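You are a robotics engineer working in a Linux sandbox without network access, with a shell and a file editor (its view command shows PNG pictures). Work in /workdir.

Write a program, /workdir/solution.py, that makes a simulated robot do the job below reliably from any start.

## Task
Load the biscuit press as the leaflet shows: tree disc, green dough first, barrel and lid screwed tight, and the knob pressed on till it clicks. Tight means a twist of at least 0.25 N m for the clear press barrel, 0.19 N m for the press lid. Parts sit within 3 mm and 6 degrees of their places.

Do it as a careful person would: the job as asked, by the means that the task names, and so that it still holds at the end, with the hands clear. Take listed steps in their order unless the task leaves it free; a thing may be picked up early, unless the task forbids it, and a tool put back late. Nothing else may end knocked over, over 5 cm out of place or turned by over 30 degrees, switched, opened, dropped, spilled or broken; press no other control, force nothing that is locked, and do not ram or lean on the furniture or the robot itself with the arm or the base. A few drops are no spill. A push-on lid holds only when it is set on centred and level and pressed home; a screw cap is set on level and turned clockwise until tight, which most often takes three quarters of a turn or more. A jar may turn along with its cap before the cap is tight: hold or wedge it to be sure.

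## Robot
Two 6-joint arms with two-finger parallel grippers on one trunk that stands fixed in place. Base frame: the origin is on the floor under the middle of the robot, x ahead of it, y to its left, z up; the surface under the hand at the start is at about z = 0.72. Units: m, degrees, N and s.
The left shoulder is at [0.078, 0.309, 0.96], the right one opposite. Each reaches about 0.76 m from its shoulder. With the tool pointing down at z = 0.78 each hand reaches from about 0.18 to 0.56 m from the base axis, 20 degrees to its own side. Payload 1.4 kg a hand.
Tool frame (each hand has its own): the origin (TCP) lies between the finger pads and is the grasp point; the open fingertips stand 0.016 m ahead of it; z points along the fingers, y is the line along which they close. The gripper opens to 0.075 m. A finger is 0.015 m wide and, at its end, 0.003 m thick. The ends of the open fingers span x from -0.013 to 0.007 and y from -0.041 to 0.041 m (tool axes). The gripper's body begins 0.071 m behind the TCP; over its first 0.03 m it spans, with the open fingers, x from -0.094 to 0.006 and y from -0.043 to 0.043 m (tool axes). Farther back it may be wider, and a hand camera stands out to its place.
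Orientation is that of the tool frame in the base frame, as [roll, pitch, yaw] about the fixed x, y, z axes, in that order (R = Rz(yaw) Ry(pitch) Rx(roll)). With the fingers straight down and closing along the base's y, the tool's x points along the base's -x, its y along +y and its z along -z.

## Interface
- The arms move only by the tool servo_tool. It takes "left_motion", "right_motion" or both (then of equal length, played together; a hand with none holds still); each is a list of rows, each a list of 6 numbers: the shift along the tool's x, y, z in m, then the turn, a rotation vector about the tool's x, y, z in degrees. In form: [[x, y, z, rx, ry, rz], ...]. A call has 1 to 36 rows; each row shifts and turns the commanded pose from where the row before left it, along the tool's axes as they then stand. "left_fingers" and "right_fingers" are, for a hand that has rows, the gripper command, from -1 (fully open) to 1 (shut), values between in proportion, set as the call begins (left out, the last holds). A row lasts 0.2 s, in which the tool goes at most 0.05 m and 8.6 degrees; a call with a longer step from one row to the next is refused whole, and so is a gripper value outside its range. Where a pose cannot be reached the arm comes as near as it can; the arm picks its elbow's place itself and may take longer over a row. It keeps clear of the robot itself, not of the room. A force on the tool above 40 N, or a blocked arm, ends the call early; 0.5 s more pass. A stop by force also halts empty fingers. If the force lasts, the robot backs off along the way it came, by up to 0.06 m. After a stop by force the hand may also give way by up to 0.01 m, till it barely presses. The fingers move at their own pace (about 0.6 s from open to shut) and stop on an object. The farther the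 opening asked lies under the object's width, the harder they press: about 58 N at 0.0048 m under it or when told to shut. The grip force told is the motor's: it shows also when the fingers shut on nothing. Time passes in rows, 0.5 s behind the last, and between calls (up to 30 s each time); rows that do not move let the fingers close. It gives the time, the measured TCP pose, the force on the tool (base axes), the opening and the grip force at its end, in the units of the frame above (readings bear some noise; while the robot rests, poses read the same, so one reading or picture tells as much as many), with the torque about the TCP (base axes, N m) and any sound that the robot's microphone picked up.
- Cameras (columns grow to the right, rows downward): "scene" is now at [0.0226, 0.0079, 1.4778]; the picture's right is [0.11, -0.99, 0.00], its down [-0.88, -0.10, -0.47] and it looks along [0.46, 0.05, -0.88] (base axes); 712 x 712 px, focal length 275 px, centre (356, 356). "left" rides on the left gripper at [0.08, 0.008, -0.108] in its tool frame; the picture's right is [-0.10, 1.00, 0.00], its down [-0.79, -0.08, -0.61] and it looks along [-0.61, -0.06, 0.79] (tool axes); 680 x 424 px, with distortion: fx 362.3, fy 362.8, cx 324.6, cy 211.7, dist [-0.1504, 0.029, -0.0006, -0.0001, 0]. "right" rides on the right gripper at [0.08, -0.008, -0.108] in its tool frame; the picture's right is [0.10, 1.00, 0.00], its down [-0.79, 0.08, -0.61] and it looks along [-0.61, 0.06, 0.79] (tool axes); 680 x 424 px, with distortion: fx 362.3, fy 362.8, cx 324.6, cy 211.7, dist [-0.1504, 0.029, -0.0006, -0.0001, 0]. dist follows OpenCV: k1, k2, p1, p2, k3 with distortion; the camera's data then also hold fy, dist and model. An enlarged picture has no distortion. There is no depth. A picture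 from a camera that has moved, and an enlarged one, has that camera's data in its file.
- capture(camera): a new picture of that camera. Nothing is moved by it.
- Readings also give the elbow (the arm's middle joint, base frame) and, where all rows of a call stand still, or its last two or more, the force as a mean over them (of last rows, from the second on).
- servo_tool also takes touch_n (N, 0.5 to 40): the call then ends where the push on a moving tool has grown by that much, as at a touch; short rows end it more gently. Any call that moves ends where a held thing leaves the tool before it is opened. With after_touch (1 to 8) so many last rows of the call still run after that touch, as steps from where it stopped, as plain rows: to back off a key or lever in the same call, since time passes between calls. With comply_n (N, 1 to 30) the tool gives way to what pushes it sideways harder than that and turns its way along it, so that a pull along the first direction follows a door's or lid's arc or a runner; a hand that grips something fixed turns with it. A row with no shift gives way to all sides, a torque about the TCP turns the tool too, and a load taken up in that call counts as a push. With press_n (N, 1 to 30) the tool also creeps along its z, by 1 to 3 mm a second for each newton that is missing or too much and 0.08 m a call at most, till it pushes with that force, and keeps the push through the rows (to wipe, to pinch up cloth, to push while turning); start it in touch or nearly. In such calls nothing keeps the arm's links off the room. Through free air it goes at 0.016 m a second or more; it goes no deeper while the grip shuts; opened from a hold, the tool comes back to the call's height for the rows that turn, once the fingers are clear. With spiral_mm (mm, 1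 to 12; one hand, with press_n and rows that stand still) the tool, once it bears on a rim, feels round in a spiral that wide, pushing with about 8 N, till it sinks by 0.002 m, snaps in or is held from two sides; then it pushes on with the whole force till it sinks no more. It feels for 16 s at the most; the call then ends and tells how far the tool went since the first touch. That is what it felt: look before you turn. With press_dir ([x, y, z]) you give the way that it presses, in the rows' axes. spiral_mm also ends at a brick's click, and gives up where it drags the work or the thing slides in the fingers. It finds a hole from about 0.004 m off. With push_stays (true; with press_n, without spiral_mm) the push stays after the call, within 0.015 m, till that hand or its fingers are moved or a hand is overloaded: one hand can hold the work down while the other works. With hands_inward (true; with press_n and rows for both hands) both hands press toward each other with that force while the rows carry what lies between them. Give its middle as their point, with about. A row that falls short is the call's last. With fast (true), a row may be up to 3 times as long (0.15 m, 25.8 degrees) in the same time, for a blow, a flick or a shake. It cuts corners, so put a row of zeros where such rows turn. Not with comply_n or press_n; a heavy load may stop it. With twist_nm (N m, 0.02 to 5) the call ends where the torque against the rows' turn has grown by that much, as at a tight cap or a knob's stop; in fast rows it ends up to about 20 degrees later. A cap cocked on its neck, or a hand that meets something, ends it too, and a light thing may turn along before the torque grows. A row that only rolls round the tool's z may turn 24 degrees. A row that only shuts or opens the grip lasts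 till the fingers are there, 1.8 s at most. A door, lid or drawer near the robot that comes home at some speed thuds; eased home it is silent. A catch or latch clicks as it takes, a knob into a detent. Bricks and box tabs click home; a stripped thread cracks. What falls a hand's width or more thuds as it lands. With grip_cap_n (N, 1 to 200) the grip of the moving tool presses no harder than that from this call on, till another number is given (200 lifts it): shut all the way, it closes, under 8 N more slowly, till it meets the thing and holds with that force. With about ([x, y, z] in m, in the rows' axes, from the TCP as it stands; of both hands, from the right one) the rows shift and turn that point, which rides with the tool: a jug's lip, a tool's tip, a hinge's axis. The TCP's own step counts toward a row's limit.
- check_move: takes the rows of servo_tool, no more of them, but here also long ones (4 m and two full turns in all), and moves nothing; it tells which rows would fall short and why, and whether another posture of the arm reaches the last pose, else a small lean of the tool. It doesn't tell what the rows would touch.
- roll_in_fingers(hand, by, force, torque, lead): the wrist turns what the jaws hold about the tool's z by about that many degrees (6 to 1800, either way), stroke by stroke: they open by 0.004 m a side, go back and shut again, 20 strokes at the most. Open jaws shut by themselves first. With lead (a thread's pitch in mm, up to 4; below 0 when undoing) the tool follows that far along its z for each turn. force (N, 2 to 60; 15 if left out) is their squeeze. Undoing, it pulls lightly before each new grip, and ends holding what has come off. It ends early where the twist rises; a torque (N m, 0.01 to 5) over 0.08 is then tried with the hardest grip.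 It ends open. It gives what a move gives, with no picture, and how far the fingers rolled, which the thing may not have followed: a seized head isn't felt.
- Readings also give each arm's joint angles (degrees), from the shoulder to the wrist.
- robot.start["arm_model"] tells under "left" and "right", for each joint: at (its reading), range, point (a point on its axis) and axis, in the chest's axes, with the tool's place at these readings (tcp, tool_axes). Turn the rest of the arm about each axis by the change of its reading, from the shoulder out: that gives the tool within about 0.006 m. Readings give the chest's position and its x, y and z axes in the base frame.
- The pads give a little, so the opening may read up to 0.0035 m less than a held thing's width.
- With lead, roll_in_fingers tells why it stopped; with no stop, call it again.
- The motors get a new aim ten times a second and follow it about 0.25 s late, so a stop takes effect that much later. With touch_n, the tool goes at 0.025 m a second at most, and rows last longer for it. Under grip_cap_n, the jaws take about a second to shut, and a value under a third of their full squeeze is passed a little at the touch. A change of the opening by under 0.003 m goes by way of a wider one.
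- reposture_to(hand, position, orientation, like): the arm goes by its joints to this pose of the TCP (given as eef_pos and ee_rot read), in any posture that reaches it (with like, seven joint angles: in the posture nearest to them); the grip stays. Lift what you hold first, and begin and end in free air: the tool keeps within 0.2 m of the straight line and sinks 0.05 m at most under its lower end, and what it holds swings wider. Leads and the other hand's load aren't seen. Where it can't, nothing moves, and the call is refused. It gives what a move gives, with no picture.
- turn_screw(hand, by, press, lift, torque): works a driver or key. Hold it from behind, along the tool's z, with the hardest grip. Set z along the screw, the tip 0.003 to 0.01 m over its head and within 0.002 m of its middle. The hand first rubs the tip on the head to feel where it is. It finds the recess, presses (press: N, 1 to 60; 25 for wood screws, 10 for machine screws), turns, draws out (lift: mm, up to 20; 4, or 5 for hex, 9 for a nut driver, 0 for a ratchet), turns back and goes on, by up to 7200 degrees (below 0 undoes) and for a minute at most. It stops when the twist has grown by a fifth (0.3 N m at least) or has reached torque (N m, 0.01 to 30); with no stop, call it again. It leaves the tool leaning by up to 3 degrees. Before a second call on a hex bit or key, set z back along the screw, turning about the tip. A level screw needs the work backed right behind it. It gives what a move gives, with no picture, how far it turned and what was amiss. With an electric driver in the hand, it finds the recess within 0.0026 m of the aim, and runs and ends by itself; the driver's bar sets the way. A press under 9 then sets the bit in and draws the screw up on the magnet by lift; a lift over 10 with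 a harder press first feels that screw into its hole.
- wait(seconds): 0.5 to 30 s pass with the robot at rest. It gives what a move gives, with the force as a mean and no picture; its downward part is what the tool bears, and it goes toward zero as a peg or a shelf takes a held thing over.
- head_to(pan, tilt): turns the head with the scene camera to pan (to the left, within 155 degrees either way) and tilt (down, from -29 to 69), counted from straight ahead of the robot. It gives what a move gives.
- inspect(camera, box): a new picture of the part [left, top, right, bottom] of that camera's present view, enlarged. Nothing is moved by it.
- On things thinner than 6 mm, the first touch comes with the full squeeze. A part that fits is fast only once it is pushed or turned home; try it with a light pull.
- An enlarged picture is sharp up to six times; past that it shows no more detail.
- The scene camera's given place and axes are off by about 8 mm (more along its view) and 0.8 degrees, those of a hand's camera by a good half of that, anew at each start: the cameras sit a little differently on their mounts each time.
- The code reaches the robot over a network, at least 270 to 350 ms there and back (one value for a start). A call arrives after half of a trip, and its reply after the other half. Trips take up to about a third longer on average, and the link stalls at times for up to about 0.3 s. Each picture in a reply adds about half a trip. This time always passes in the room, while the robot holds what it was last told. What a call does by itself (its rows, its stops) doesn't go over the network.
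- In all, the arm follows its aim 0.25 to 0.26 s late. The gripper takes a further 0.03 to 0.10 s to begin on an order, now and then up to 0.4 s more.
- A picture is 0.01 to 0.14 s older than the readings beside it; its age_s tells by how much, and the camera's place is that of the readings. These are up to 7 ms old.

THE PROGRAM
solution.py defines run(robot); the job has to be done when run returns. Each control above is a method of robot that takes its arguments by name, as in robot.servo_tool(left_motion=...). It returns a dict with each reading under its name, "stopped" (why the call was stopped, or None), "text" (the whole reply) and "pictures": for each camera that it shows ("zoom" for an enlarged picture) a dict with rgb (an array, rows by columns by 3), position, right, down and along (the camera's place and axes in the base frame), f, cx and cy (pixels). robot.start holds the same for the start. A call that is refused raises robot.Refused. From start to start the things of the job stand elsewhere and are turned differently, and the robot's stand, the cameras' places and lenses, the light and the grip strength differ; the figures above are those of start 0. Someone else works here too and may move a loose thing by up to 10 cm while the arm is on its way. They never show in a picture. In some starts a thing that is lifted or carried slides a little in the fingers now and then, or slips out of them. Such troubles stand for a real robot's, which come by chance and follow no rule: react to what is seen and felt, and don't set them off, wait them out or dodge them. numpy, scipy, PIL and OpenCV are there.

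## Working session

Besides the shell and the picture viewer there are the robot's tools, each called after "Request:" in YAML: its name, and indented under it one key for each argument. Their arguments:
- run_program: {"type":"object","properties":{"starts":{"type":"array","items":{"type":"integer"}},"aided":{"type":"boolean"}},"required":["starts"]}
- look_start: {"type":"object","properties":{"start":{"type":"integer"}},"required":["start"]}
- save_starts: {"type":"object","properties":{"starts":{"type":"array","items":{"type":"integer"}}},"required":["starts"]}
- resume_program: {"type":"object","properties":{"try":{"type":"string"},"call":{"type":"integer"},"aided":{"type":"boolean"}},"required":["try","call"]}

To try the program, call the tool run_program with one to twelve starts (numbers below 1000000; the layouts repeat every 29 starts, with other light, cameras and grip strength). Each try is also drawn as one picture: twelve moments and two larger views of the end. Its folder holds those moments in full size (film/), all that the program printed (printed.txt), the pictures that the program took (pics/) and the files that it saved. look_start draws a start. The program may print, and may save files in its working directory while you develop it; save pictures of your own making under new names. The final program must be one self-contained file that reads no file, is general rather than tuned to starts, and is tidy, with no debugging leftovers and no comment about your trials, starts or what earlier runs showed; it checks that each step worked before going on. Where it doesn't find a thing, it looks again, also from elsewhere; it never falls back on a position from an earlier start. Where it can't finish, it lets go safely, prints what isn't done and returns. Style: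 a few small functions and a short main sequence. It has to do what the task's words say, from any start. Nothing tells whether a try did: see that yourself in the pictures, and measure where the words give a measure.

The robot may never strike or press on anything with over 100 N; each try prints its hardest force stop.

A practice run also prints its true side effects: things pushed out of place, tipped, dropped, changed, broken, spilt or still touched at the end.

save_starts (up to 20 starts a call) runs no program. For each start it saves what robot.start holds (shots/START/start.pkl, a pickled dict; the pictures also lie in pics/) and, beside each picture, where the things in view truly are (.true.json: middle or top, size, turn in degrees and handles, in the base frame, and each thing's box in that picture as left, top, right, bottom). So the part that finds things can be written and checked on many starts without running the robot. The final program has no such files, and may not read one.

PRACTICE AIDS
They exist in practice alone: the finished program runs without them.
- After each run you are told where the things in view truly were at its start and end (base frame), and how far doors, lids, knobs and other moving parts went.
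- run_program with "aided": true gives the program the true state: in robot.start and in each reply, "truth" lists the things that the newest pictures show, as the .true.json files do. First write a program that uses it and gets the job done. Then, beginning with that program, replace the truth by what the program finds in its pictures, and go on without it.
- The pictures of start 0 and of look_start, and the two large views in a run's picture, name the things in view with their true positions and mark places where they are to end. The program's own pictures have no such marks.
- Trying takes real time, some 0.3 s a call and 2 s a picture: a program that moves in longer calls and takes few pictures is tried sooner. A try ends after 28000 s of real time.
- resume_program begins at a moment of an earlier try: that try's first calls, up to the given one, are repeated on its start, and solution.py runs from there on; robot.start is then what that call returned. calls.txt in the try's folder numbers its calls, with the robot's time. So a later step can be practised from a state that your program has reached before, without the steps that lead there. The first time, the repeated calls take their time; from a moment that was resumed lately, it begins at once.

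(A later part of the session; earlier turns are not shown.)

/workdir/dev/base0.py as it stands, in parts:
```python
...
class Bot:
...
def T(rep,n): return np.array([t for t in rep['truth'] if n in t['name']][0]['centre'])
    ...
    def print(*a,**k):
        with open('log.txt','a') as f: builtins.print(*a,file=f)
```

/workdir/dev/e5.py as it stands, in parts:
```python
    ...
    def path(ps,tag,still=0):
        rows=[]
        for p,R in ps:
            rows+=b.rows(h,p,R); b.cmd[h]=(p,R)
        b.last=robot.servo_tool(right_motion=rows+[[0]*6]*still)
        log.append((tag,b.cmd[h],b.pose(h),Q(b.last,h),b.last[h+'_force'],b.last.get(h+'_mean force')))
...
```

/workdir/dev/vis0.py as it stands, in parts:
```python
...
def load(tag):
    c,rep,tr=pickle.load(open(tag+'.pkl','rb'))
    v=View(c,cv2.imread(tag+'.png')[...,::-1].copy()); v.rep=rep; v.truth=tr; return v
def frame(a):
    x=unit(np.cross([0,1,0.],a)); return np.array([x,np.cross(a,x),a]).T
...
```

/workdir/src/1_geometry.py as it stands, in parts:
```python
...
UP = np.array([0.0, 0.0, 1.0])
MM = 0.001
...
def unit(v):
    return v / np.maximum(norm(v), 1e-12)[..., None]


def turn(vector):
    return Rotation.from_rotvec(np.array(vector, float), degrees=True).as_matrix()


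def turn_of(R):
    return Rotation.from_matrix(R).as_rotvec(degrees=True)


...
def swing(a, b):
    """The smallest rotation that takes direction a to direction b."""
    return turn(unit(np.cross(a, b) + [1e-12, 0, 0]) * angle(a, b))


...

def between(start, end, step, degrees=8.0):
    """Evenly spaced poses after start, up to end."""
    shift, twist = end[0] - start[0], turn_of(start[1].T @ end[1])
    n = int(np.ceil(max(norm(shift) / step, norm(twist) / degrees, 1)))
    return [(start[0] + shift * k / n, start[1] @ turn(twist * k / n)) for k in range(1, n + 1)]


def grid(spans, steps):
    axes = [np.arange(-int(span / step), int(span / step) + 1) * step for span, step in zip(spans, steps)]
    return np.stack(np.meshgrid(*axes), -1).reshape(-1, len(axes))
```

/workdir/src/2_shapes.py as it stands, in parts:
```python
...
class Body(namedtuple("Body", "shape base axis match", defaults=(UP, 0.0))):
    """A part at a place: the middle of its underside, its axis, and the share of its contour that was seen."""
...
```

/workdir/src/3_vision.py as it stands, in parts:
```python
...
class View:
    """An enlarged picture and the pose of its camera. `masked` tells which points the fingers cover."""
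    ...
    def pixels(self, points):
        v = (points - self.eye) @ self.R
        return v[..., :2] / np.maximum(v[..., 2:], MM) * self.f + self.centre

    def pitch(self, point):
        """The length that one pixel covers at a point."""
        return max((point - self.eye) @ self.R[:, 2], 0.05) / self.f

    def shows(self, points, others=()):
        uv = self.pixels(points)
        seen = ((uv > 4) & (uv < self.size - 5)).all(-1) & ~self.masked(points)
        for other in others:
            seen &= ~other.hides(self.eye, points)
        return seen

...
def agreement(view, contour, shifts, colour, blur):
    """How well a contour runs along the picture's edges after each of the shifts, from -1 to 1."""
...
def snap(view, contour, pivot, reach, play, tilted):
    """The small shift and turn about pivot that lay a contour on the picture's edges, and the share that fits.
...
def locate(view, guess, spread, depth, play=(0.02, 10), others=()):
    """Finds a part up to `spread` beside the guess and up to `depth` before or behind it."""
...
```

View /workdir/start0/pics/000_scene.png

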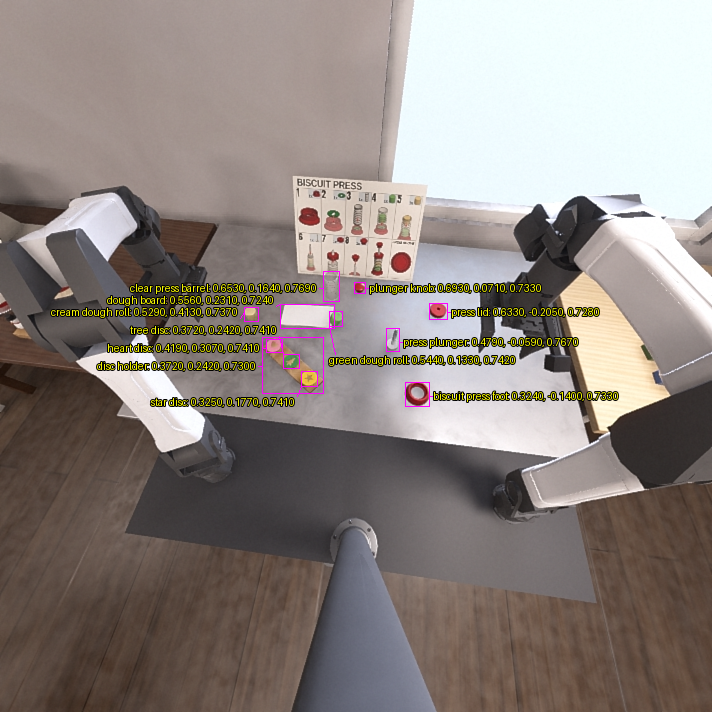

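```bash
cd /workdir && cat dev/vis0.py dev/finger.py dev/mont.py; cat dev/e4.py dev/e3.py | head -60
```

```text
import numpy as np, cv2, pickle
from scipy.spatial.transform import Rotation as Ro
np.set_printoptions(precision=4,suppress=True,linewidth=170)
def unit(v): return v/np.linalg.norm(v,axis=-1,keepdims=True)
class View:
    def __init__(s,c,rgb):
        s.rgb=rgb; s.img=rgb.astype(np.float32); s.f=c['f']; s.c=np.array([c['cx'],c['cy']])-.5
        s.p=np.array(c['position']); u,_,v=np.linalg.svd(np.array([c['right'],c['down'],c['along']]).T); s.R=u@v
    def px(s,P):
        v=(P-s.p)@s.R; return v[...,:2]/v[...,2:]*s.f+s.c
def load(tag):
    c,rep,tr=pickle.load(open(tag+'.pkl','rb'))
    v=View(c,cv2.imread(tag+'.png')[...,::-1].copy()); v.rep=rep; v.truth=tr; return v
def frame(a):
    x=unit(np.cross([0,1,0.],a)); return np.array([x,np.cross(a,x),a]).T
def hits(prof,eye,P):
    """least t with eye+t(P-eye) on the surface"""
    d=P-eye; a,b=prof,np.roll(prof,-1,0); best=np.full(len(P),np.inf)
    for (r0,z0),(r1,z1) in zip(a,b):
        if r0==0 and r1==0: continue
        with np.errstate(all='ignore'):
            if abs(z1-z0)<1e-7:
                t=(z0-eye[2])/d[:,2]; r=np.hypot(*(eye[:2]+t[:,None]*d[:,:2]).T)
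                best=np.where((r>=min(r0,r1))&(r<=max(r0,r1))&(t>0),np.minimum(best,t),best); continue
            k=(r1-r0)/(z1-z0); re=r0+k*(eye[2]-z0); rd=k*d[:,2]
            A=d[:,0]**2+d[:,1]**2-rd**2; B=d[:,:2]@eye[:2]-re*rd; C=eye[:2]@eye[:2]-re*re
            for sg in (-1,1):
                t=(-B+sg*np.sqrt(B*B-A*C))/A; z=eye[2]+t*d[:,2]
                best=np.where((z>=min(z0,z1))&(z<=max(z0,z1))&(t>0),np.minimum(best,t),best)
    return best
def contour(prof,eye,creases=(),rings=(),n=72,clear=False):
    """rows: vertex i, share toward next, angle, kind (0 outline,1 crease,2 ring), side (0: circle; +-1: generator)"""
    az=np.arctan2(eye[1],eye[0]); rows=[]
    for i,(r,z) in enumerate(prof):
        if r>0:
            m=max(16,int(n*r/.024)); rows+=[(i,0,a,0) for a in az+(np.arange(m)+.5)*2*np.pi/m]
        r1,z1=prof[(i+1)%len(prof)]
        if abs(z1-z)>1e-6 and r+r1>0:
            k=(r1-r)/(z1-z); c=(r+k*(eye[2]-z))/np.hypot(*eye[:2])
            if abs(c)<1:
                m=int(np.hypot(r1-r,z1-z)/(.15/n)*.7+.5)
                rows+=[(i,(j+.5)/m,az+sg*np.arccos(c),sg) for sg in (-1,1) for j in range(m)]
    rows=np.array(rows); P,T=points(prof,rows,eye)
    N=unit(np.cross(T,P-eye)); L=np.linalg.norm(P-eye,axis=1)
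    ha,hb=hits(prof,eye,P+N*3e-5),hits(prof,eye,P-N*3e-5)
    N[hb>ha]*=-1; far=np.maximum(ha,hb)
    out=np.isinf(far)&np.isfinite(np.minimum(ha,hb))
    cre=~out&((1-np.minimum(ha,hb))*L<.0015)&((np.isin(rows[:,0],creases)&(rows[:,3]==0)&((1-far)*L<.0002))|((far-1)*L>.004))
    keep=out|cre
    return rows[keep],P[keep],N[keep],cre[keep].astype(int)
def points(prof,rows,eye):
    i=rows[:,0].astype(int); e=np.roll(prof,-1,0)[i]-prof[i]; r,z=(prof[i]+rows[:,1:2]*e).T; c,s=np.cos(rows[:,2]),np.sin(rows[:,2])
    return np.c_[r*c,r*s,z],np.where(rows[:,3:4]==0,np.c_[-s,c,0*c],np.c_[e[:,0]*c,e[:,0]*s,e[:,1]])
def edges(v,uv,n,reach,ridge=None):
    s=np.arange(-reach-3,reach+3.1,.5); q=(uv[:,None]+s[None,:,None]*n[:,None]).astype(np.float32)
    t=n[:,::-1]*[1,-1]
    a=sum(cv2.remap(v.img,(q+k*t[:,None]).astype(np.float32),None,cv2.INTER_CUBIC,borderMode=cv2.BORDER_REPLICATE) for k in (-1.5,-.5,.5,1.5))/4
    g=np.linalg.norm(a[:,7:-3]-a[:,3:-7],axis=2)
    if ridge is not None:
        gg=a[...,1]+a[...,2]; rr=np.maximum(0,(gg[:,:-10]+gg[:,10:])/2-gg[:,5:-5]); g=np.where(ridge[:,None],rr,g)
    s=s[5:-5]
    pk=(g[:,1:-1]>=g[:,:-2])&(g[:,1:-1]>=g[:,2:])
    j=np.argmax(g[:,1:-1]*pk*np.exp(-.5*(s[1:-1]/reach)**2),1)+1; k=np.arange(len(uv))
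    l,m,r=g[k,j-1],g[k,j],g[k,j+1]
    return s[j]+.25*np.clip((l-r)/np.minimum(l+r-2*m,-1e-6),-1,1),m*pk[k,j-1]
PROF={
'foot':([(33,0),(36,0),(36,3),(28.5,12),(28.5,26),(25.5,26),(24.5,25),(24.5,14),(19,14),(19,8),(26,8)],(4,5),.013),
'roll':([(0,0),(17.5,0),(18.5,1),(18.5,32),(17.9,33.4),(16.5,34),(0,34)],(),.017),
'lid':([(25,0),(27.75,0),(27.75,14.4),(25.6,16.7),(6.4,16.7),(6.4,11.3),(25,11.3)],(4,),.0083),
'knob':([(0,0),(13,0),(14.3,11),(19,13.5),(19,21),(13.7,25.25),(0,25.5)],(),.013),
'plunger':([(0,0),(20,0),(20,10),(19,11),(6,11),(6,80),(4,80),(4,92.8),(2,94),(0,94)],(3,),.047),
'disc':([(0,0),(23.5,0),(23.5,2.5),(0,2.5)],(),.001),
}
PROF={k:(np.array(v[0])/1e3,)+v[1:] for k,v in PROF.items()}
import sys; sys.path.insert(0,'dev')
from vis0 import *
from base0 import *
from scipy.optimize import least_squares
def wire(a,w):
    segs=[((7,a[0],14.5),(7,a[1],a[2]),14),((7,a[1],a[2]),(a[8],a[3],-30),12),((6.5,.8,15.5),(6.5,1.7,15.5),5),((5,a[4],16),(a[5],a[4],16),5),((a[5],a[4],16),(a[6],a[7],-15),14)]
    P,T=[],[]
    for s in (-1,1):
        for p,q,n in segs:
            p,q=[(np.array(x)/1e3+[0,w/2,0])*[1,s,1] for x in (p,q)]
            P+=[p+(q-p)*(k+.5)/n for k in range(n)]; T+=[q-p]*n
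    return np.array(P),unit(np.array(T))
a0=np.array([2.4,7,-10,16,0,-4.6,-35,0,7.]); V=[]
def nominal(h):
    sg=1 if h=='left' else -1
    u,_,v=np.linalg.svd(np.array([[-.098*sg,.9952,0],[-.787,-.077*sg,-.612],[-.609,-.06*sg,.791]]).T); return np.array([.08,.008*sg,-.108]),u@v
for s in range(19):
    d=pickle.load(open(f'shots/{s}/start.pkl','rb'))
    for h in ('left','right'):
        c=d['pictures'][h]; K=np.array([[c['f'],0,c['cx']-.5],[0,c['fy'],c['cy']-.5],[0,0,1]]); K2=K.copy(); K2[1,1]=c['f']
        v=View(c,cv2.undistort(c['rgb'],K,np.array(c['dist']),None,K2)); v.h=h; v.w=d[h+'_gripper_width']; v.tag=s; V.append(v)
for h in ('left','right'):
    for f in (-1,0,.8):
        v=load(f'runs/006_start13/{h}_f{f}'); v.h=h; v.w=v.rep[h+'_gripper_width']; v.tag=113; V.append(v)
keys=sorted({(v.tag,v.h) for v in V}); X=np.zeros((len(keys),6))
def setp(v,x): p,R=nominal(v.h); v.p=p+x[:3]/1e3; v.R=rv(x[3:])@R
def norm(v,P,T): uv=v.px(P); t=unit(v.px(P+T*1e-4)-uv); return uv,t[:,::-1]*[1,-1]
for v in V:
    v.k=keys.index((v.tag,v.h))
    if v.w<.07: continue
    setp(v,np.zeros(6)); P,T=wire(a0,v.w); uv,n=norm(v,P,T)
    g=np.log(cv2.GaussianBlur(v.img.max(2),(0,0),1.5)+20); gx,gy=cv2.Sobel(g,-1,1,0),cv2.Sobel(g,-1,0,1)
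    C=np.stack(np.meshgrid(np.arange(-12,12.1,.7),np.arange(-14,14.1,.7),np.arange(-24,24.1,2)),-1).reshape(-1,3)@v.R.T
    q=np.clip(np.round(v.px(P[None]-C[:,None]/1e3)).astype(int),0,[679,422])
    S=np.minimum(abs(gx[q[...,1],q[...,0]]*n[:,0]+gy[q[...,1],q[...,0]]*n[:,1]),1.).mean(1); X[v.k,:3]=C[S.argmax()]
a=a0.copy()
for reach in (5,4,3,2,2):
    for v in V:
        setp(v,X[v.k]); uv,n=norm(v,*wire(a,v.w)); d,g=edges(v,uv,n,reach); v.D=uv+d[:,None]*n,n,g>6
    def rk(k,x,aa):
        o=[x*[.02,.02,.02,1,1,1]]
        for v in V:
            if v.k==k:
                setp(v,x); q,n,ok=v.D; e=((v.px(wire(aa,v.w)[0])-q)*n).sum(1)*ok; s=reach/5; o.append(np.sign(e)*s*np.sqrt(np.log1p((e/s)**2)))
        return np.concatenate(o)
    for it in range(4):
        H=np.eye(9)*.01; g=(a-a0)*.01
        for k in range(len(keys)):
            r=least_squares(lambda x:rk(k,x,a),X[k]); X[k]=r.x
            Ja=np.array([(rk(k,X[k],a+d*1e-4)-r.fun)/1e-4 for d in np.eye(9)]).T; Ja-=r.jac@np.linalg.lstsq(r.jac,Ja,rcond=None)[0]; H+=Ja.T@Ja; g+=Ja.T@r.fun
        a-=np.linalg.solve(H,g)
print(a.round(2))
for k,x in enumerate(X): print(keys[k],x.round(1),np.sqrt(np.mean(rk(k,x,a)**2)).round(2),end='\n' if k%2 else '   ')
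print(X.mean(0),X.std(0))
import sys
from PIL import Image, ImageDraw
out,cols,w=sys.argv[1],int(sys.argv[2]),int(sys.argv[3])
fs=sys.argv[4:]
ims=[Image.open(f).convert('RGB') for f in fs]
ims=[m.resize((w,round(m.height*w/m.width)),Image.LANCZOS) if m.width>=m.height else m.resize((round(m.width*w/m.height),w),Image.LANCZOS) for m in ims]
rows=[ims[i:i+cols] for i in range(0,len(ims),cols)]
H=[max(m.height for m in r) for r in rows]
W=Image.new('RGB',(w*min(cols,len(ims)),sum(H)))
d=ImageDraw.Draw(W)
for i,m in enumerate(ims):
    xy=(w*(i%cols),sum(H[:i//cols])); W.paste(m,xy); d.text((xy[0]+3,xy[1]+2),fs[i].replace('runs/','').replace('/pics','')[-32:-4],fill=(255,255,0),stroke_width=1,stroke_fill=(0,0,0))
W.save(out)
def run(robot):
    print(__name__,os.getcwd())
    b=Bot(robot)
    b.go('left',[.38,.12,.93],ori(0))
    b.go('right',[.38,-.10,.95],ori(90,55))
    for tag,R,f in (('side',ori(0),-1),('sidec',ori(0),1),('front',ori(-90),-1),('frontc',ori(-90),1)):
        b.go('left',[.38,.12,.90],R,f=f,still=3); p,_=b.pose('left')
        b.zoom('right',p+[0,0,.1],.16,tag+'_all')
        b.go('left',[.38,.12,.945],R); p,_=b.pose('left')
        b.zoom('right',p+[0,0,.015],.04,tag+'_tip')
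    b.go('right',[.38,-.20,.90],ori(0))
    for h in ('left','right'):
        for f in (-1,0,.8):
            b.go(h,b.cmd[h][0],f=f,still=3); p,R=b.pose(h); b.zoom(h,p,.045,f'{h}_f{f}')
def run(robot):
    b=Bot(robot); S=robot.start; rng=np.random.default_rng(1)
    c=T(S,'foot')
    for h,o,sg in (('right','left',1),('left','right',-1)):
        b.go(o,[.22,.55*sg,.98],ori(50*sg))
        print(ik(h,*b.pose(h)),Q(b.last,h))
        i=0
        while i<22:
            R=ori(bearing(h,c)+rng.uniform(-80,80),rng.uniform(-15,45))@rv([rng.uniform(-15,15),0,0])
            look=c+np.r_[rng.uniform(-.06,.06,2),0]; al=R@[-.42,0,.9]
            if al[2]>-.45: continue
            p=look+al*rng.uniform(.2,.27)/al[2]-R@[.08,0,-.108]
            if p[2]<.87 or p[0]<.25: continue
            p0,R0=b.cmd[h]
            if not all(okq(ik(h,p0+(p-p0)*t,R0@rv(vr(R0.T@R)*t))) for t in np.linspace(.3,1,8)): continue
            b.go(h,p,R,quiet=True); b.zoom(h,look,1,f'{h}_{i}'); i+=1
        b.go(h,[.35,-.25*sg,.95],ori(0))
```

```bash
cd /workdir && cat > src/4_hand.py <<'EOF'
# ---------------------------------------------------------------- a hand

FINGER_EDGES = [((7, 2.75, 14.5), (7, 7.5, -12)), ((7, 7.5, -12), (7.2, 14.8, -30)), ((6.5, 0.8, 15.5), (6.5, 1.7, 15.5)),
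                ((5, 0.26, 16), (-6, 0.26, 16)), ((-6, 0.26, 16), (-30.5, 0.68, -15))]   # mm, y from the pad
FINGER_FACES = np.array([(1, 0, 0, 7.7), (0, 0, 1, 16.7), (-1, 0, 0.79, 19.5), (0, -1, 0, 0.5), (0, 1, 0.2, 6.6)])
WIDEST = 0.075


class Hand:
    """One arm with its gripper and camera. Its poses are the readings, corrected by what its camera last saw."""

    def __init__(self, robot, side):
        self.robot, self.side, self.sign = robot, side, 1 if side == "left" else -1
        self.reply, self.held = robot.start, None
        self.correction = np.zeros(3), np.eye(3)
        picture = robot.capture(camera=side)["pictures"][side]
        (p, R), (eye, axes) = self.reading, camera_pose(picture)
        self.mount, self.mount_match, self.tint = ((eye - p) @ R, R.T @ axes), 0.0, (1, 1, 1)
        self.lens = picture

    def read(self, name):
        return np.array(self.reply[f"{self.side}_{name}"])

    @property
    def reading(self):
        return self.read("eef_pos"), Rotation.from_euler("xyz", self.read("ee_rot"), degrees=True).as_matrix()

    @property
    def pose(self):
        return chain(self.correction, self.reading)

    @property
    def width(self):
        return float(self.read("gripper_width"))

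    def covered(self, points):
        """Which points, given in the tool frame, a finger hides from the camera."""
        hidden, limits = False, FINGER_FACES[:, 3] * MM + FINGER_FACES[:, 1] * self.width / 2
        for faces in (FINGER_FACES[:, :3], FINGER_FACES[:, :3] * [1, -1, 1]):
            rate = (points - self.mount[0]) @ faces.T
            t = (limits - faces @ self.mount[0]) / (rate + 1e-12)
            hidden |= np.where(rate < 0, t, 0).max(1) < np.minimum(np.where(rate >= 0, t, 1).min(1), 1)
        return hidden

    def zoom(self, point, radius):
        """An enlarged picture round a point that is given in the tool frame."""
        v, lens = (point - self.mount[0]) @ self.mount[1], self.lens
        xy, size = v[:2] / max(v[2], 0.05), np.array(lens["rgb"].shape[1::-1])
        half = np.minimum(size / 2, size / size[1] * lens["f"] * radius / max(v[2], 0.05))
        middle = np.clip(xy * (1 + lens["dist"][0] * min(xy @ xy, 1)) * lens["f"] + [lens["cx"], lens["cy"]], half, size - half)
        box = [int(x) for x in (*(middle - half), *(middle + half))]
        return self.robot.inspect(camera=self.side, box=box)["pictures"]["zoom"]

    def look(self, point, radius):
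        p, R = self.pose
        return View(self.zoom((point - p) @ R, radius), chain((p, R), self.mount), self.tint,
                    lambda points: self.covered((points - p) @ R))

    def calibrate(self):
        """Finds where the camera truly sits from how it sees the open fingers."""
        mount, match = fit_fingers(View(self.zoom(np.zeros(3), 0.042), self.mount, self.tint), self.width)
        if match > self.mount_match:
            self.mount, self.mount_match = mount, match


def fit_fingers(view, width):
    ends = np.array(FINGER_EDGES) * MM + [0, width / 2, 0]
    start, end = np.concatenate([ends, ends * [1, -1, 1]]).transpose(1, 0, 2)
    points = np.concatenate([start + (end - start) * share for share in np.linspace(0.05, 0.95, 12)])
    normals = unit(np.cross(np.tile(end - start, (12, 1)), points - view.eye))
    contour = points, normals, np.full(len(points), OUTLINE)
    shifts = grid([0.012, 0.014, 0.024], [MM, MM, 2 * MM]) @ view.R.T
    view.eye = view.eye - shifts[agreement(view, contour, shifts, None, 2.5).argmax()]
    for reach in (7, 5, 3, 2, 2):
        shift, twist, match = snap(view, contour, view.eye, reach, (0.02, 0.2), np.zeros(3))
        view.eye, view.R = view.eye - shift, turn(-twist) @ view.R
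    return (view.eye, view.R), match

EOF
python3 - <<'EOF'
import re
s=open('/workdir/src/1_geometry.py').read()
s=s.replace('''def between(start''','''def chain(outer, inner):
    return outer[0] + outer[1] @ inner[0], outer[1] @ inner[1]


def camera_pose(picture):
    axes = np.array([picture["right"], picture["down"], picture["along"]]).T
    return np.array(picture["position"]), Rotation.from_matrix(axes).as_matrix()


def between(start''')
open('/workdir/src/1_geometry.py','w').write(s)
EOF
cat > dev/lib.py <<'EOF'
import glob,pickle,time,sys,os
exec(''.join(open(f).read()+'\n' for f in sorted(glob.glob('/workdir/src/[0-9]*.py'))))
np.set_printoptions(precision=4,suppress=True,linewidth=170)
NAMES=dict(foot=FOOT,tree=DISC,star=STAR,heart=HEART,barrel=BARREL,green=GREEN_ROLL,cream=CREAM_ROLL,lid=LID,knob=KNOB,plunger=PLUNGER)
def loadpic(tag):
    c,rep,tr=pickle.load(open(tag+'.pkl','rb')); c['rgb']=cv2.imread(tag+'.png')[...,::-1].copy(); return c,rep,tr
def true_body(tr,shape):
    t=[t for t in tr if t['name'].endswith(shape.name)]
    if not t: return None
    return Body(shape,np.array(t[0]['centre'])-UP*shape.height/2)
def draw(view,bodies,scale=1,img=None):
    im=np.clip(view.rgb,0,255).astype(np.uint8)[...,::-1].copy() if img is None else img
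    if scale!=1: im=cv2.resize(im,None,fx=scale,fy=scale,interpolation=cv2.INTER_CUBIC)
    for b in bodies:
        P,N,K=b.contour(view.eye,max(5*view.pitch(b.middle)/scale,MM)); ok=view.shows(P,[o for o in bodies if o is not b])
        for (u,v),k,o in zip((view.pixels(P)+.5)*scale-.5,K,ok):
            if o: cv2.circle(im,(int(u*16),int(v*16)),12,[(255,255,0),(0,255,255),(255,0,0)][k],-1,cv2.LINE_AA,4)
    return im
EOF
cat > dev/t1.py <<'EOF'
exec(open('/workdir/dev/lib.py').read())
for f in sorted(glob.glob('runs/004_start10/*.pkl')):
    tag=f[:-4]; n=os.path.basename(tag).split('_')[0]
    if n not in NAMES: continue
    c,rep,tr=loadpic(tag); v=View(c,camera_pose(c),(1,1,1)); g=true_body(tr,NAMES[n]); t=time.time()
    b=locate(v,g,.025,.016)
    print(os.path.basename(tag),((b.base-g.base)*1e3).round(1),turn_of(swing(UP,b.axis)).round(1),round(b.match,2),round(time.time()-t,2))
    cv2.imwrite(f'tmp/a_{os.path.basename(tag)}.png',draw(v,[b]))
for s in range(19):
    d=pickle.load(open(f'shots/{s}/start.pkl','rb'))
    for h in ('left','right'):
        c=dict(d['pictures'][h]); K=np.array([[c['f'],0,c['cx']-.5],[0,c['fy'],c['cy']-.5],[0,0,1]]); K2=K.copy(); K2[0,0]=K2[1,1]=c['f']*1.9
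        c['rgb']=cv2.undistort(c['rgb'],K,np.array(c['dist']),None,K2); c['f']*=1.9
        p,R=np.array(d[h+'_eef_pos']),Rotation.from_euler('xyz',d[h+'_ee_rot'],degrees=True).as_matrix(); e,A=camera_pose(c); m=((e-p)@R,R.T@A)
        m2,q=fit_fingers(View(c,m,(1,1,1)),d[h+'_gripper_width'])
        print(s,h,((m2[0]-m[0])*1e3).round(1),turn_of(m2[1]@m[1].T).round(1),round(q,2),end='   ' if h=='left' else '\n')
EOF
python3 dev/t1.py && python3 dev/mont.py tmp/m.png 4 480 tmp/a_*.png
```

```text
barrel_0 [ 1.5  6.4 -6.2] [0.8 3.1 0. ] 0.58 0.45
cream_0 [3.4 0.7 1.6] [0.4 0.4 0. ] 0.92 0.1
cream_1 [ 2.2  2.6 -2.8] [1.2 3.4 0. ] 0.62 0.12
foot_0 [3.9 3.3 2.9] [0.1 2.5 0. ] 0.94 0.18
foot_1 [ 2.2  5.2 -2.1] [2.3 2.6 0. ] 0.94 0.2
knob_0 [ 2.1 -1.9  3.5] [-1.   2.1  0. ] 0.97 0.09
knob_1 [ 1.3 -2.5 -1.5] [0.6 3.6 0. ] 0.99 0.1
lid_0 [2.6 0.4 5.8] [-0.6  2.2  0. ] 0.89 0.12
lid_1 [-0.1 -0.7  0.3] [1.2 3.4 0. ] 0.97 0.13
plunger_0 [5.4 7.3 1.1] [1.2 2.3 0. ] 0.93 0.16
plunger_1 [ 7.5 10.3 -2.1] [3.1 1.1 0. ] 0.91 0.15
tree_0 [-2.  -2.  -0.2] [ 0.3 -1.3  0. ] 1.0 0.09
tree_1 [-1.3 -3.6  3.5] [-2.1 -1.3  0. ] 1.0 0.1
0 left [-2.4  5.1  4.6] [-0.   0.  -0.1] 0.83   0 right [-2.7  3.9 -3.9] [-0.1  0.3 -0.1] 0.9
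1 left [4.5 1.6 5.6] [-0.  -0.3 -0.1] 0.87   1 right [ 6.5 -1.1 -6.6] [ 0.3  0.1 -0.2] 0.93
2 left [-1.3 -2.7  2.4] [-0.1 -0.  -0.2] 0.83   2 right [-3.   7.2  3. ] [ 0.1 -0.1 -0.1] 0.82
3 left [ 8.9 -0.3 -4.1] [ 0.3 -0.1 -0.3] 0.87   3 right [-8.5 -0.5  7.6] [-0.2 -0.1  0.1] 0.84
4 left [ 2.2  2.2 -3.5] [ 0.  0. -0.] 0.88   4 right [ 4.8  1.  -2.8] [-0.1  0.   0. ] 0.93
5 left [ 1.5 -1.6  0.6] [-0.2 -0.1  0. ] 0.89   5 right [-4.7 -1.7 -0.3] [0.3 0.2 0.1] 0.88
6 left [ 2.  -1.7 -2.4] [ 0.3  0.1 -0.4] 0.77   6 right [ 1.6 -0.9 -5.1] [0.2 0.1 0.1] 0.85
7 left [-11.2   4.5   6.4] [-0.4  0.2  0.1] 0.78   7 right [2.2 1.3 2.3] [-0.1 -0.1  0. ] 0.85
8 left [ 3.  -1.5 -5.1] [-0.   0.2 -0.1] 0.92   8 right [ 0.1 -2.8 -3. ] [-0.2 -0.2  0. ] 0.95
9 left [-4.8  0.   5.1] [-0.1 -0.1  0. ] 0.84   9 right [-0.1  1.4  2.5] [-0.1  0.1  0.2] 0.85
10 left [-1.  -1.3  0.2] [-0.1  0.  -0.2] 0.92   10 right [ 6.7 -2.   2.7] [-0.1  0.2  0.1] 0.96
11 left [ 7.  -0.  -9.5] [-0.1 -0.   0.2] 0.91   11 right [ 1.1  2.1 -2.9] [ 0.  -0.  -0.1] 0.95
12 left [ 3.2 -3.5 -6.6] [-0.4  0.3  0.1] 0.85   12 right [-2.   0.4 11.7] [ 0.1  0.1 -0.1] 0.81
13 left [-4.1  2.6  6. ] [-0.3  0.1  0.2] 0.83   13 right [-0.2  1.   6.4] [-0.2  0.1  0.3] 0.88
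14 left [ 0.2 -0.4  0. ] [-0.1 -0.1  0.3] 0.83   14 right [ 6.3 -1.8 -7.4] [0.2 0.1 0.1] 0.89
15 left [ 1.7 -1.4 -0.3] [-0.1 -0.2  0.2] 0.87   15 right [-3.1  1.8 -1.8] [-0.1  0.1  0.3] 0.84
16 left [ 0.4 -1.2  3.6] [-0.1  0.1  0.1] 0.9   16 right [-5.1  2.   4.4] [-0.1 -0.   0. ] 0.93
17 left [-4.1 -2.1  5.8] [ 0.3 -0.1 -0.3] 0.84   17 right [ 6.8 -0.4 -0.6] [-0.3 -0.3  0.1] 0.84
18 left [ 4.4  1.2 -0.2] [ 0.   0.2 -0.2] 0.92   18 right [0.1 0.6 2.4] [ 0.1 -0.1  0.2] 0.88
```

View /workdir/tmp/m.png

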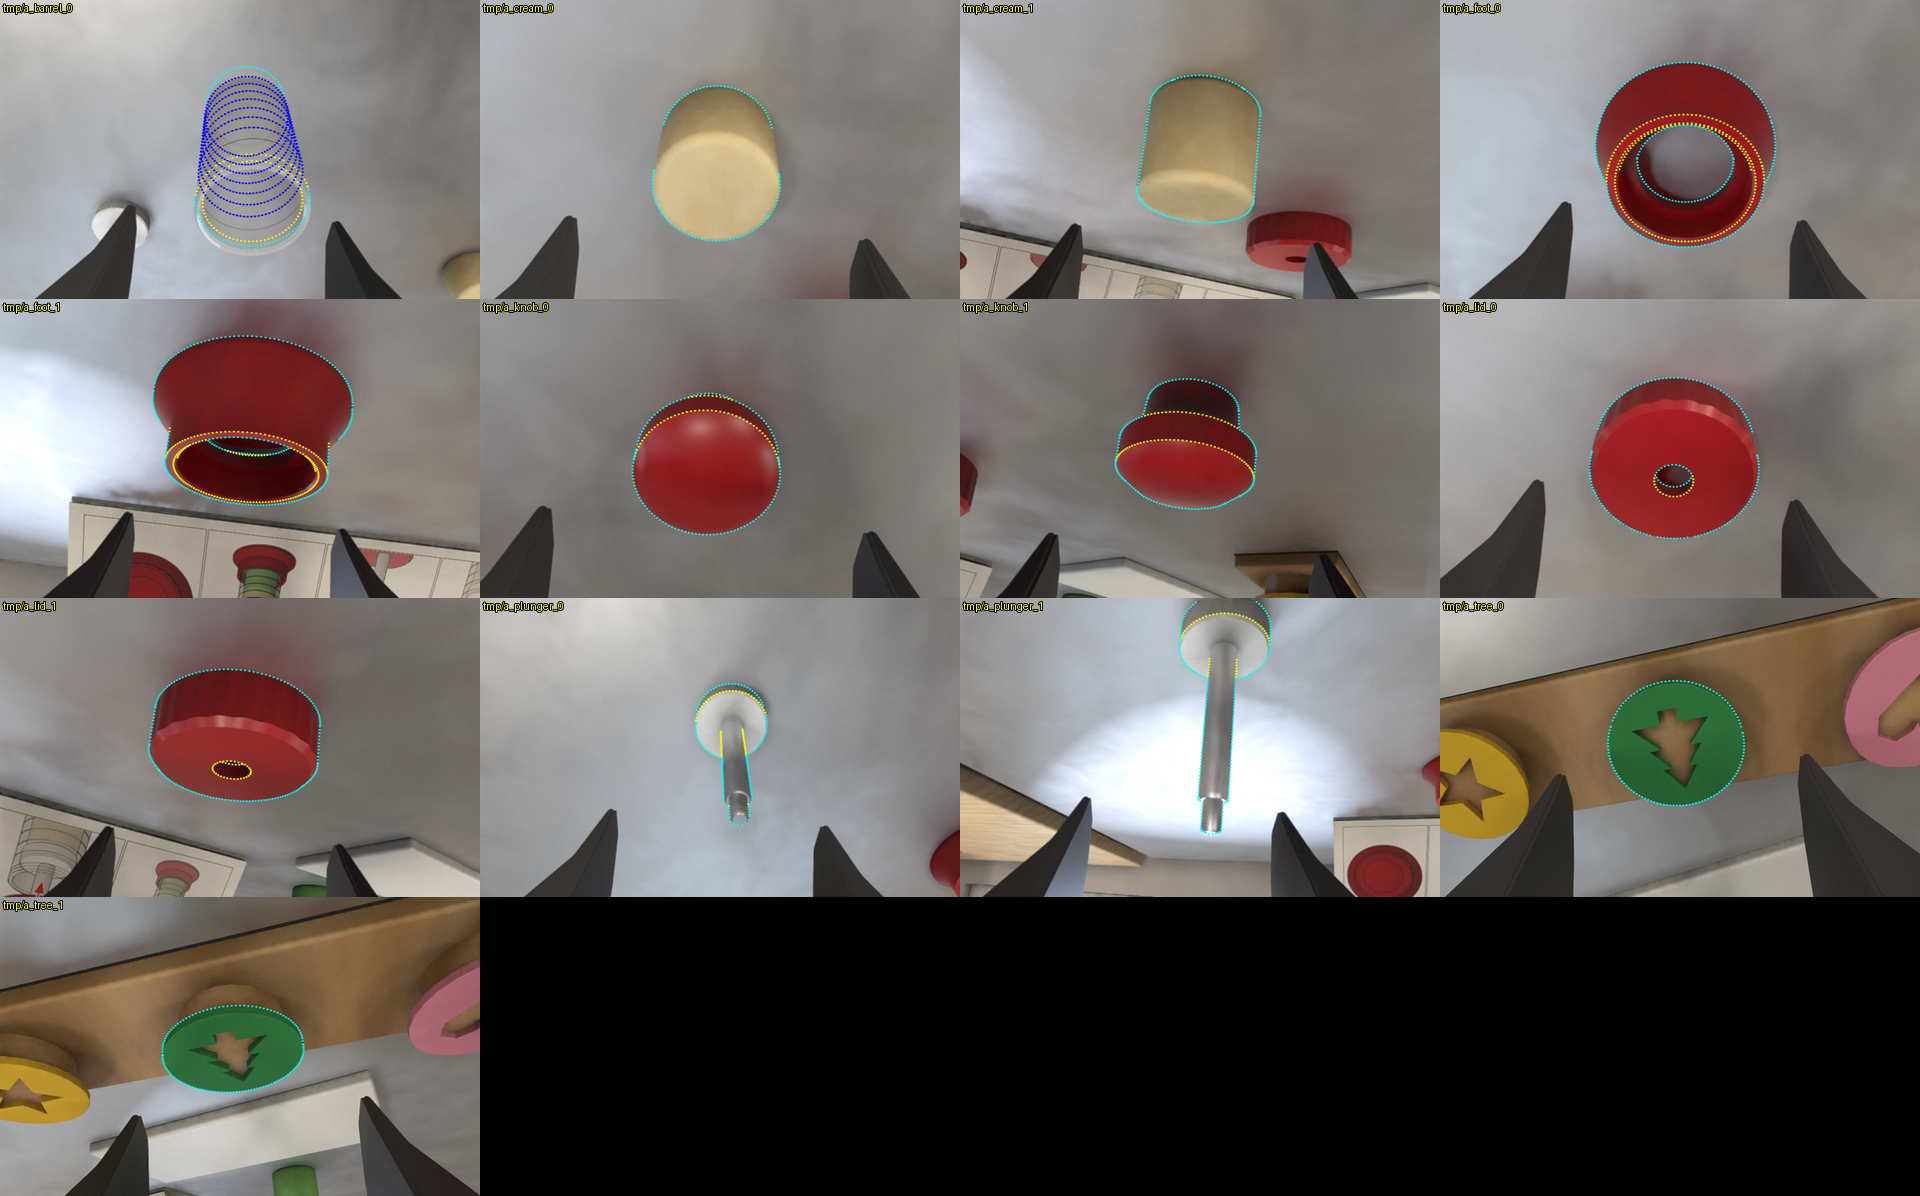

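```bash
cd /workdir && cat > dev/t2.py <<'EOF'
exec(open('/workdir/dev/lib.py').read())
c,rep,tr=loadpic('runs/004_start10/barrel_0'); v=View(c,camera_pose(c),(1,1,1)); g=true_body(tr,BARREL)
best=None
for z0 in np.arange(11,23,1):
    BARREL.rings=(z0+10*np.arange(7))*MM
    b=locate(v,g,.025,.016); print(z0,((b.base-g.base)*1e3).round(1),turn_of(swing(UP,b.axis)).round(1),round(b.match,2))
    if best is None or b.match>best[0].match: best=b,z0
BARREL.rings=(best[1]+10*np.arange(7))*MM
a=draw(v,[best[0]],3)[240:1140,760:1400]; v.rgb=(v.rgb-140)*2.5+128; b=draw(v,[],3)[240:1140,760:1400]
cv2.imwrite('tmp/m.png',np.hstack([a,b]))
EOF
python3 dev/t2.py
```

```text
11 [  7.7   6.5 -14.3] [ 0.8 -1.4  0. ] 0.28
12 [2.3 6.2 7.8] [0.8 3.1 0. ] 0.61
13 [2.2 6.2 6.8] [0.8 3.1 0. ] 0.61
14 [2.1 6.2 5.8] [0.8 3.1 0. ] 0.61
15 [ 1.6  6.4 -5.2] [0.9 3.1 0. ] 0.56
16 [ 1.5  6.4 -6.2] [0.8 3.1 0. ] 0.58
17 [2.  6.3 2.8] [0.8 3.1 0. ] 0.63
18 [1.9 6.3 1.9] [0.9 3.1 0. ] 0.66
19 [2.  6.4 0.7] [0.9 3.  0. ] 0.64
20 [ 1.8  6.3 -0.2] [0.8 3.1 0. ] 0.7
21 [ 1.7  6.3 -1.1] [0.8 3.1 0. ] 0.64
22 [ 1.7  6.4 -2.1] [0.8 3.1 0. ] 0.65
```

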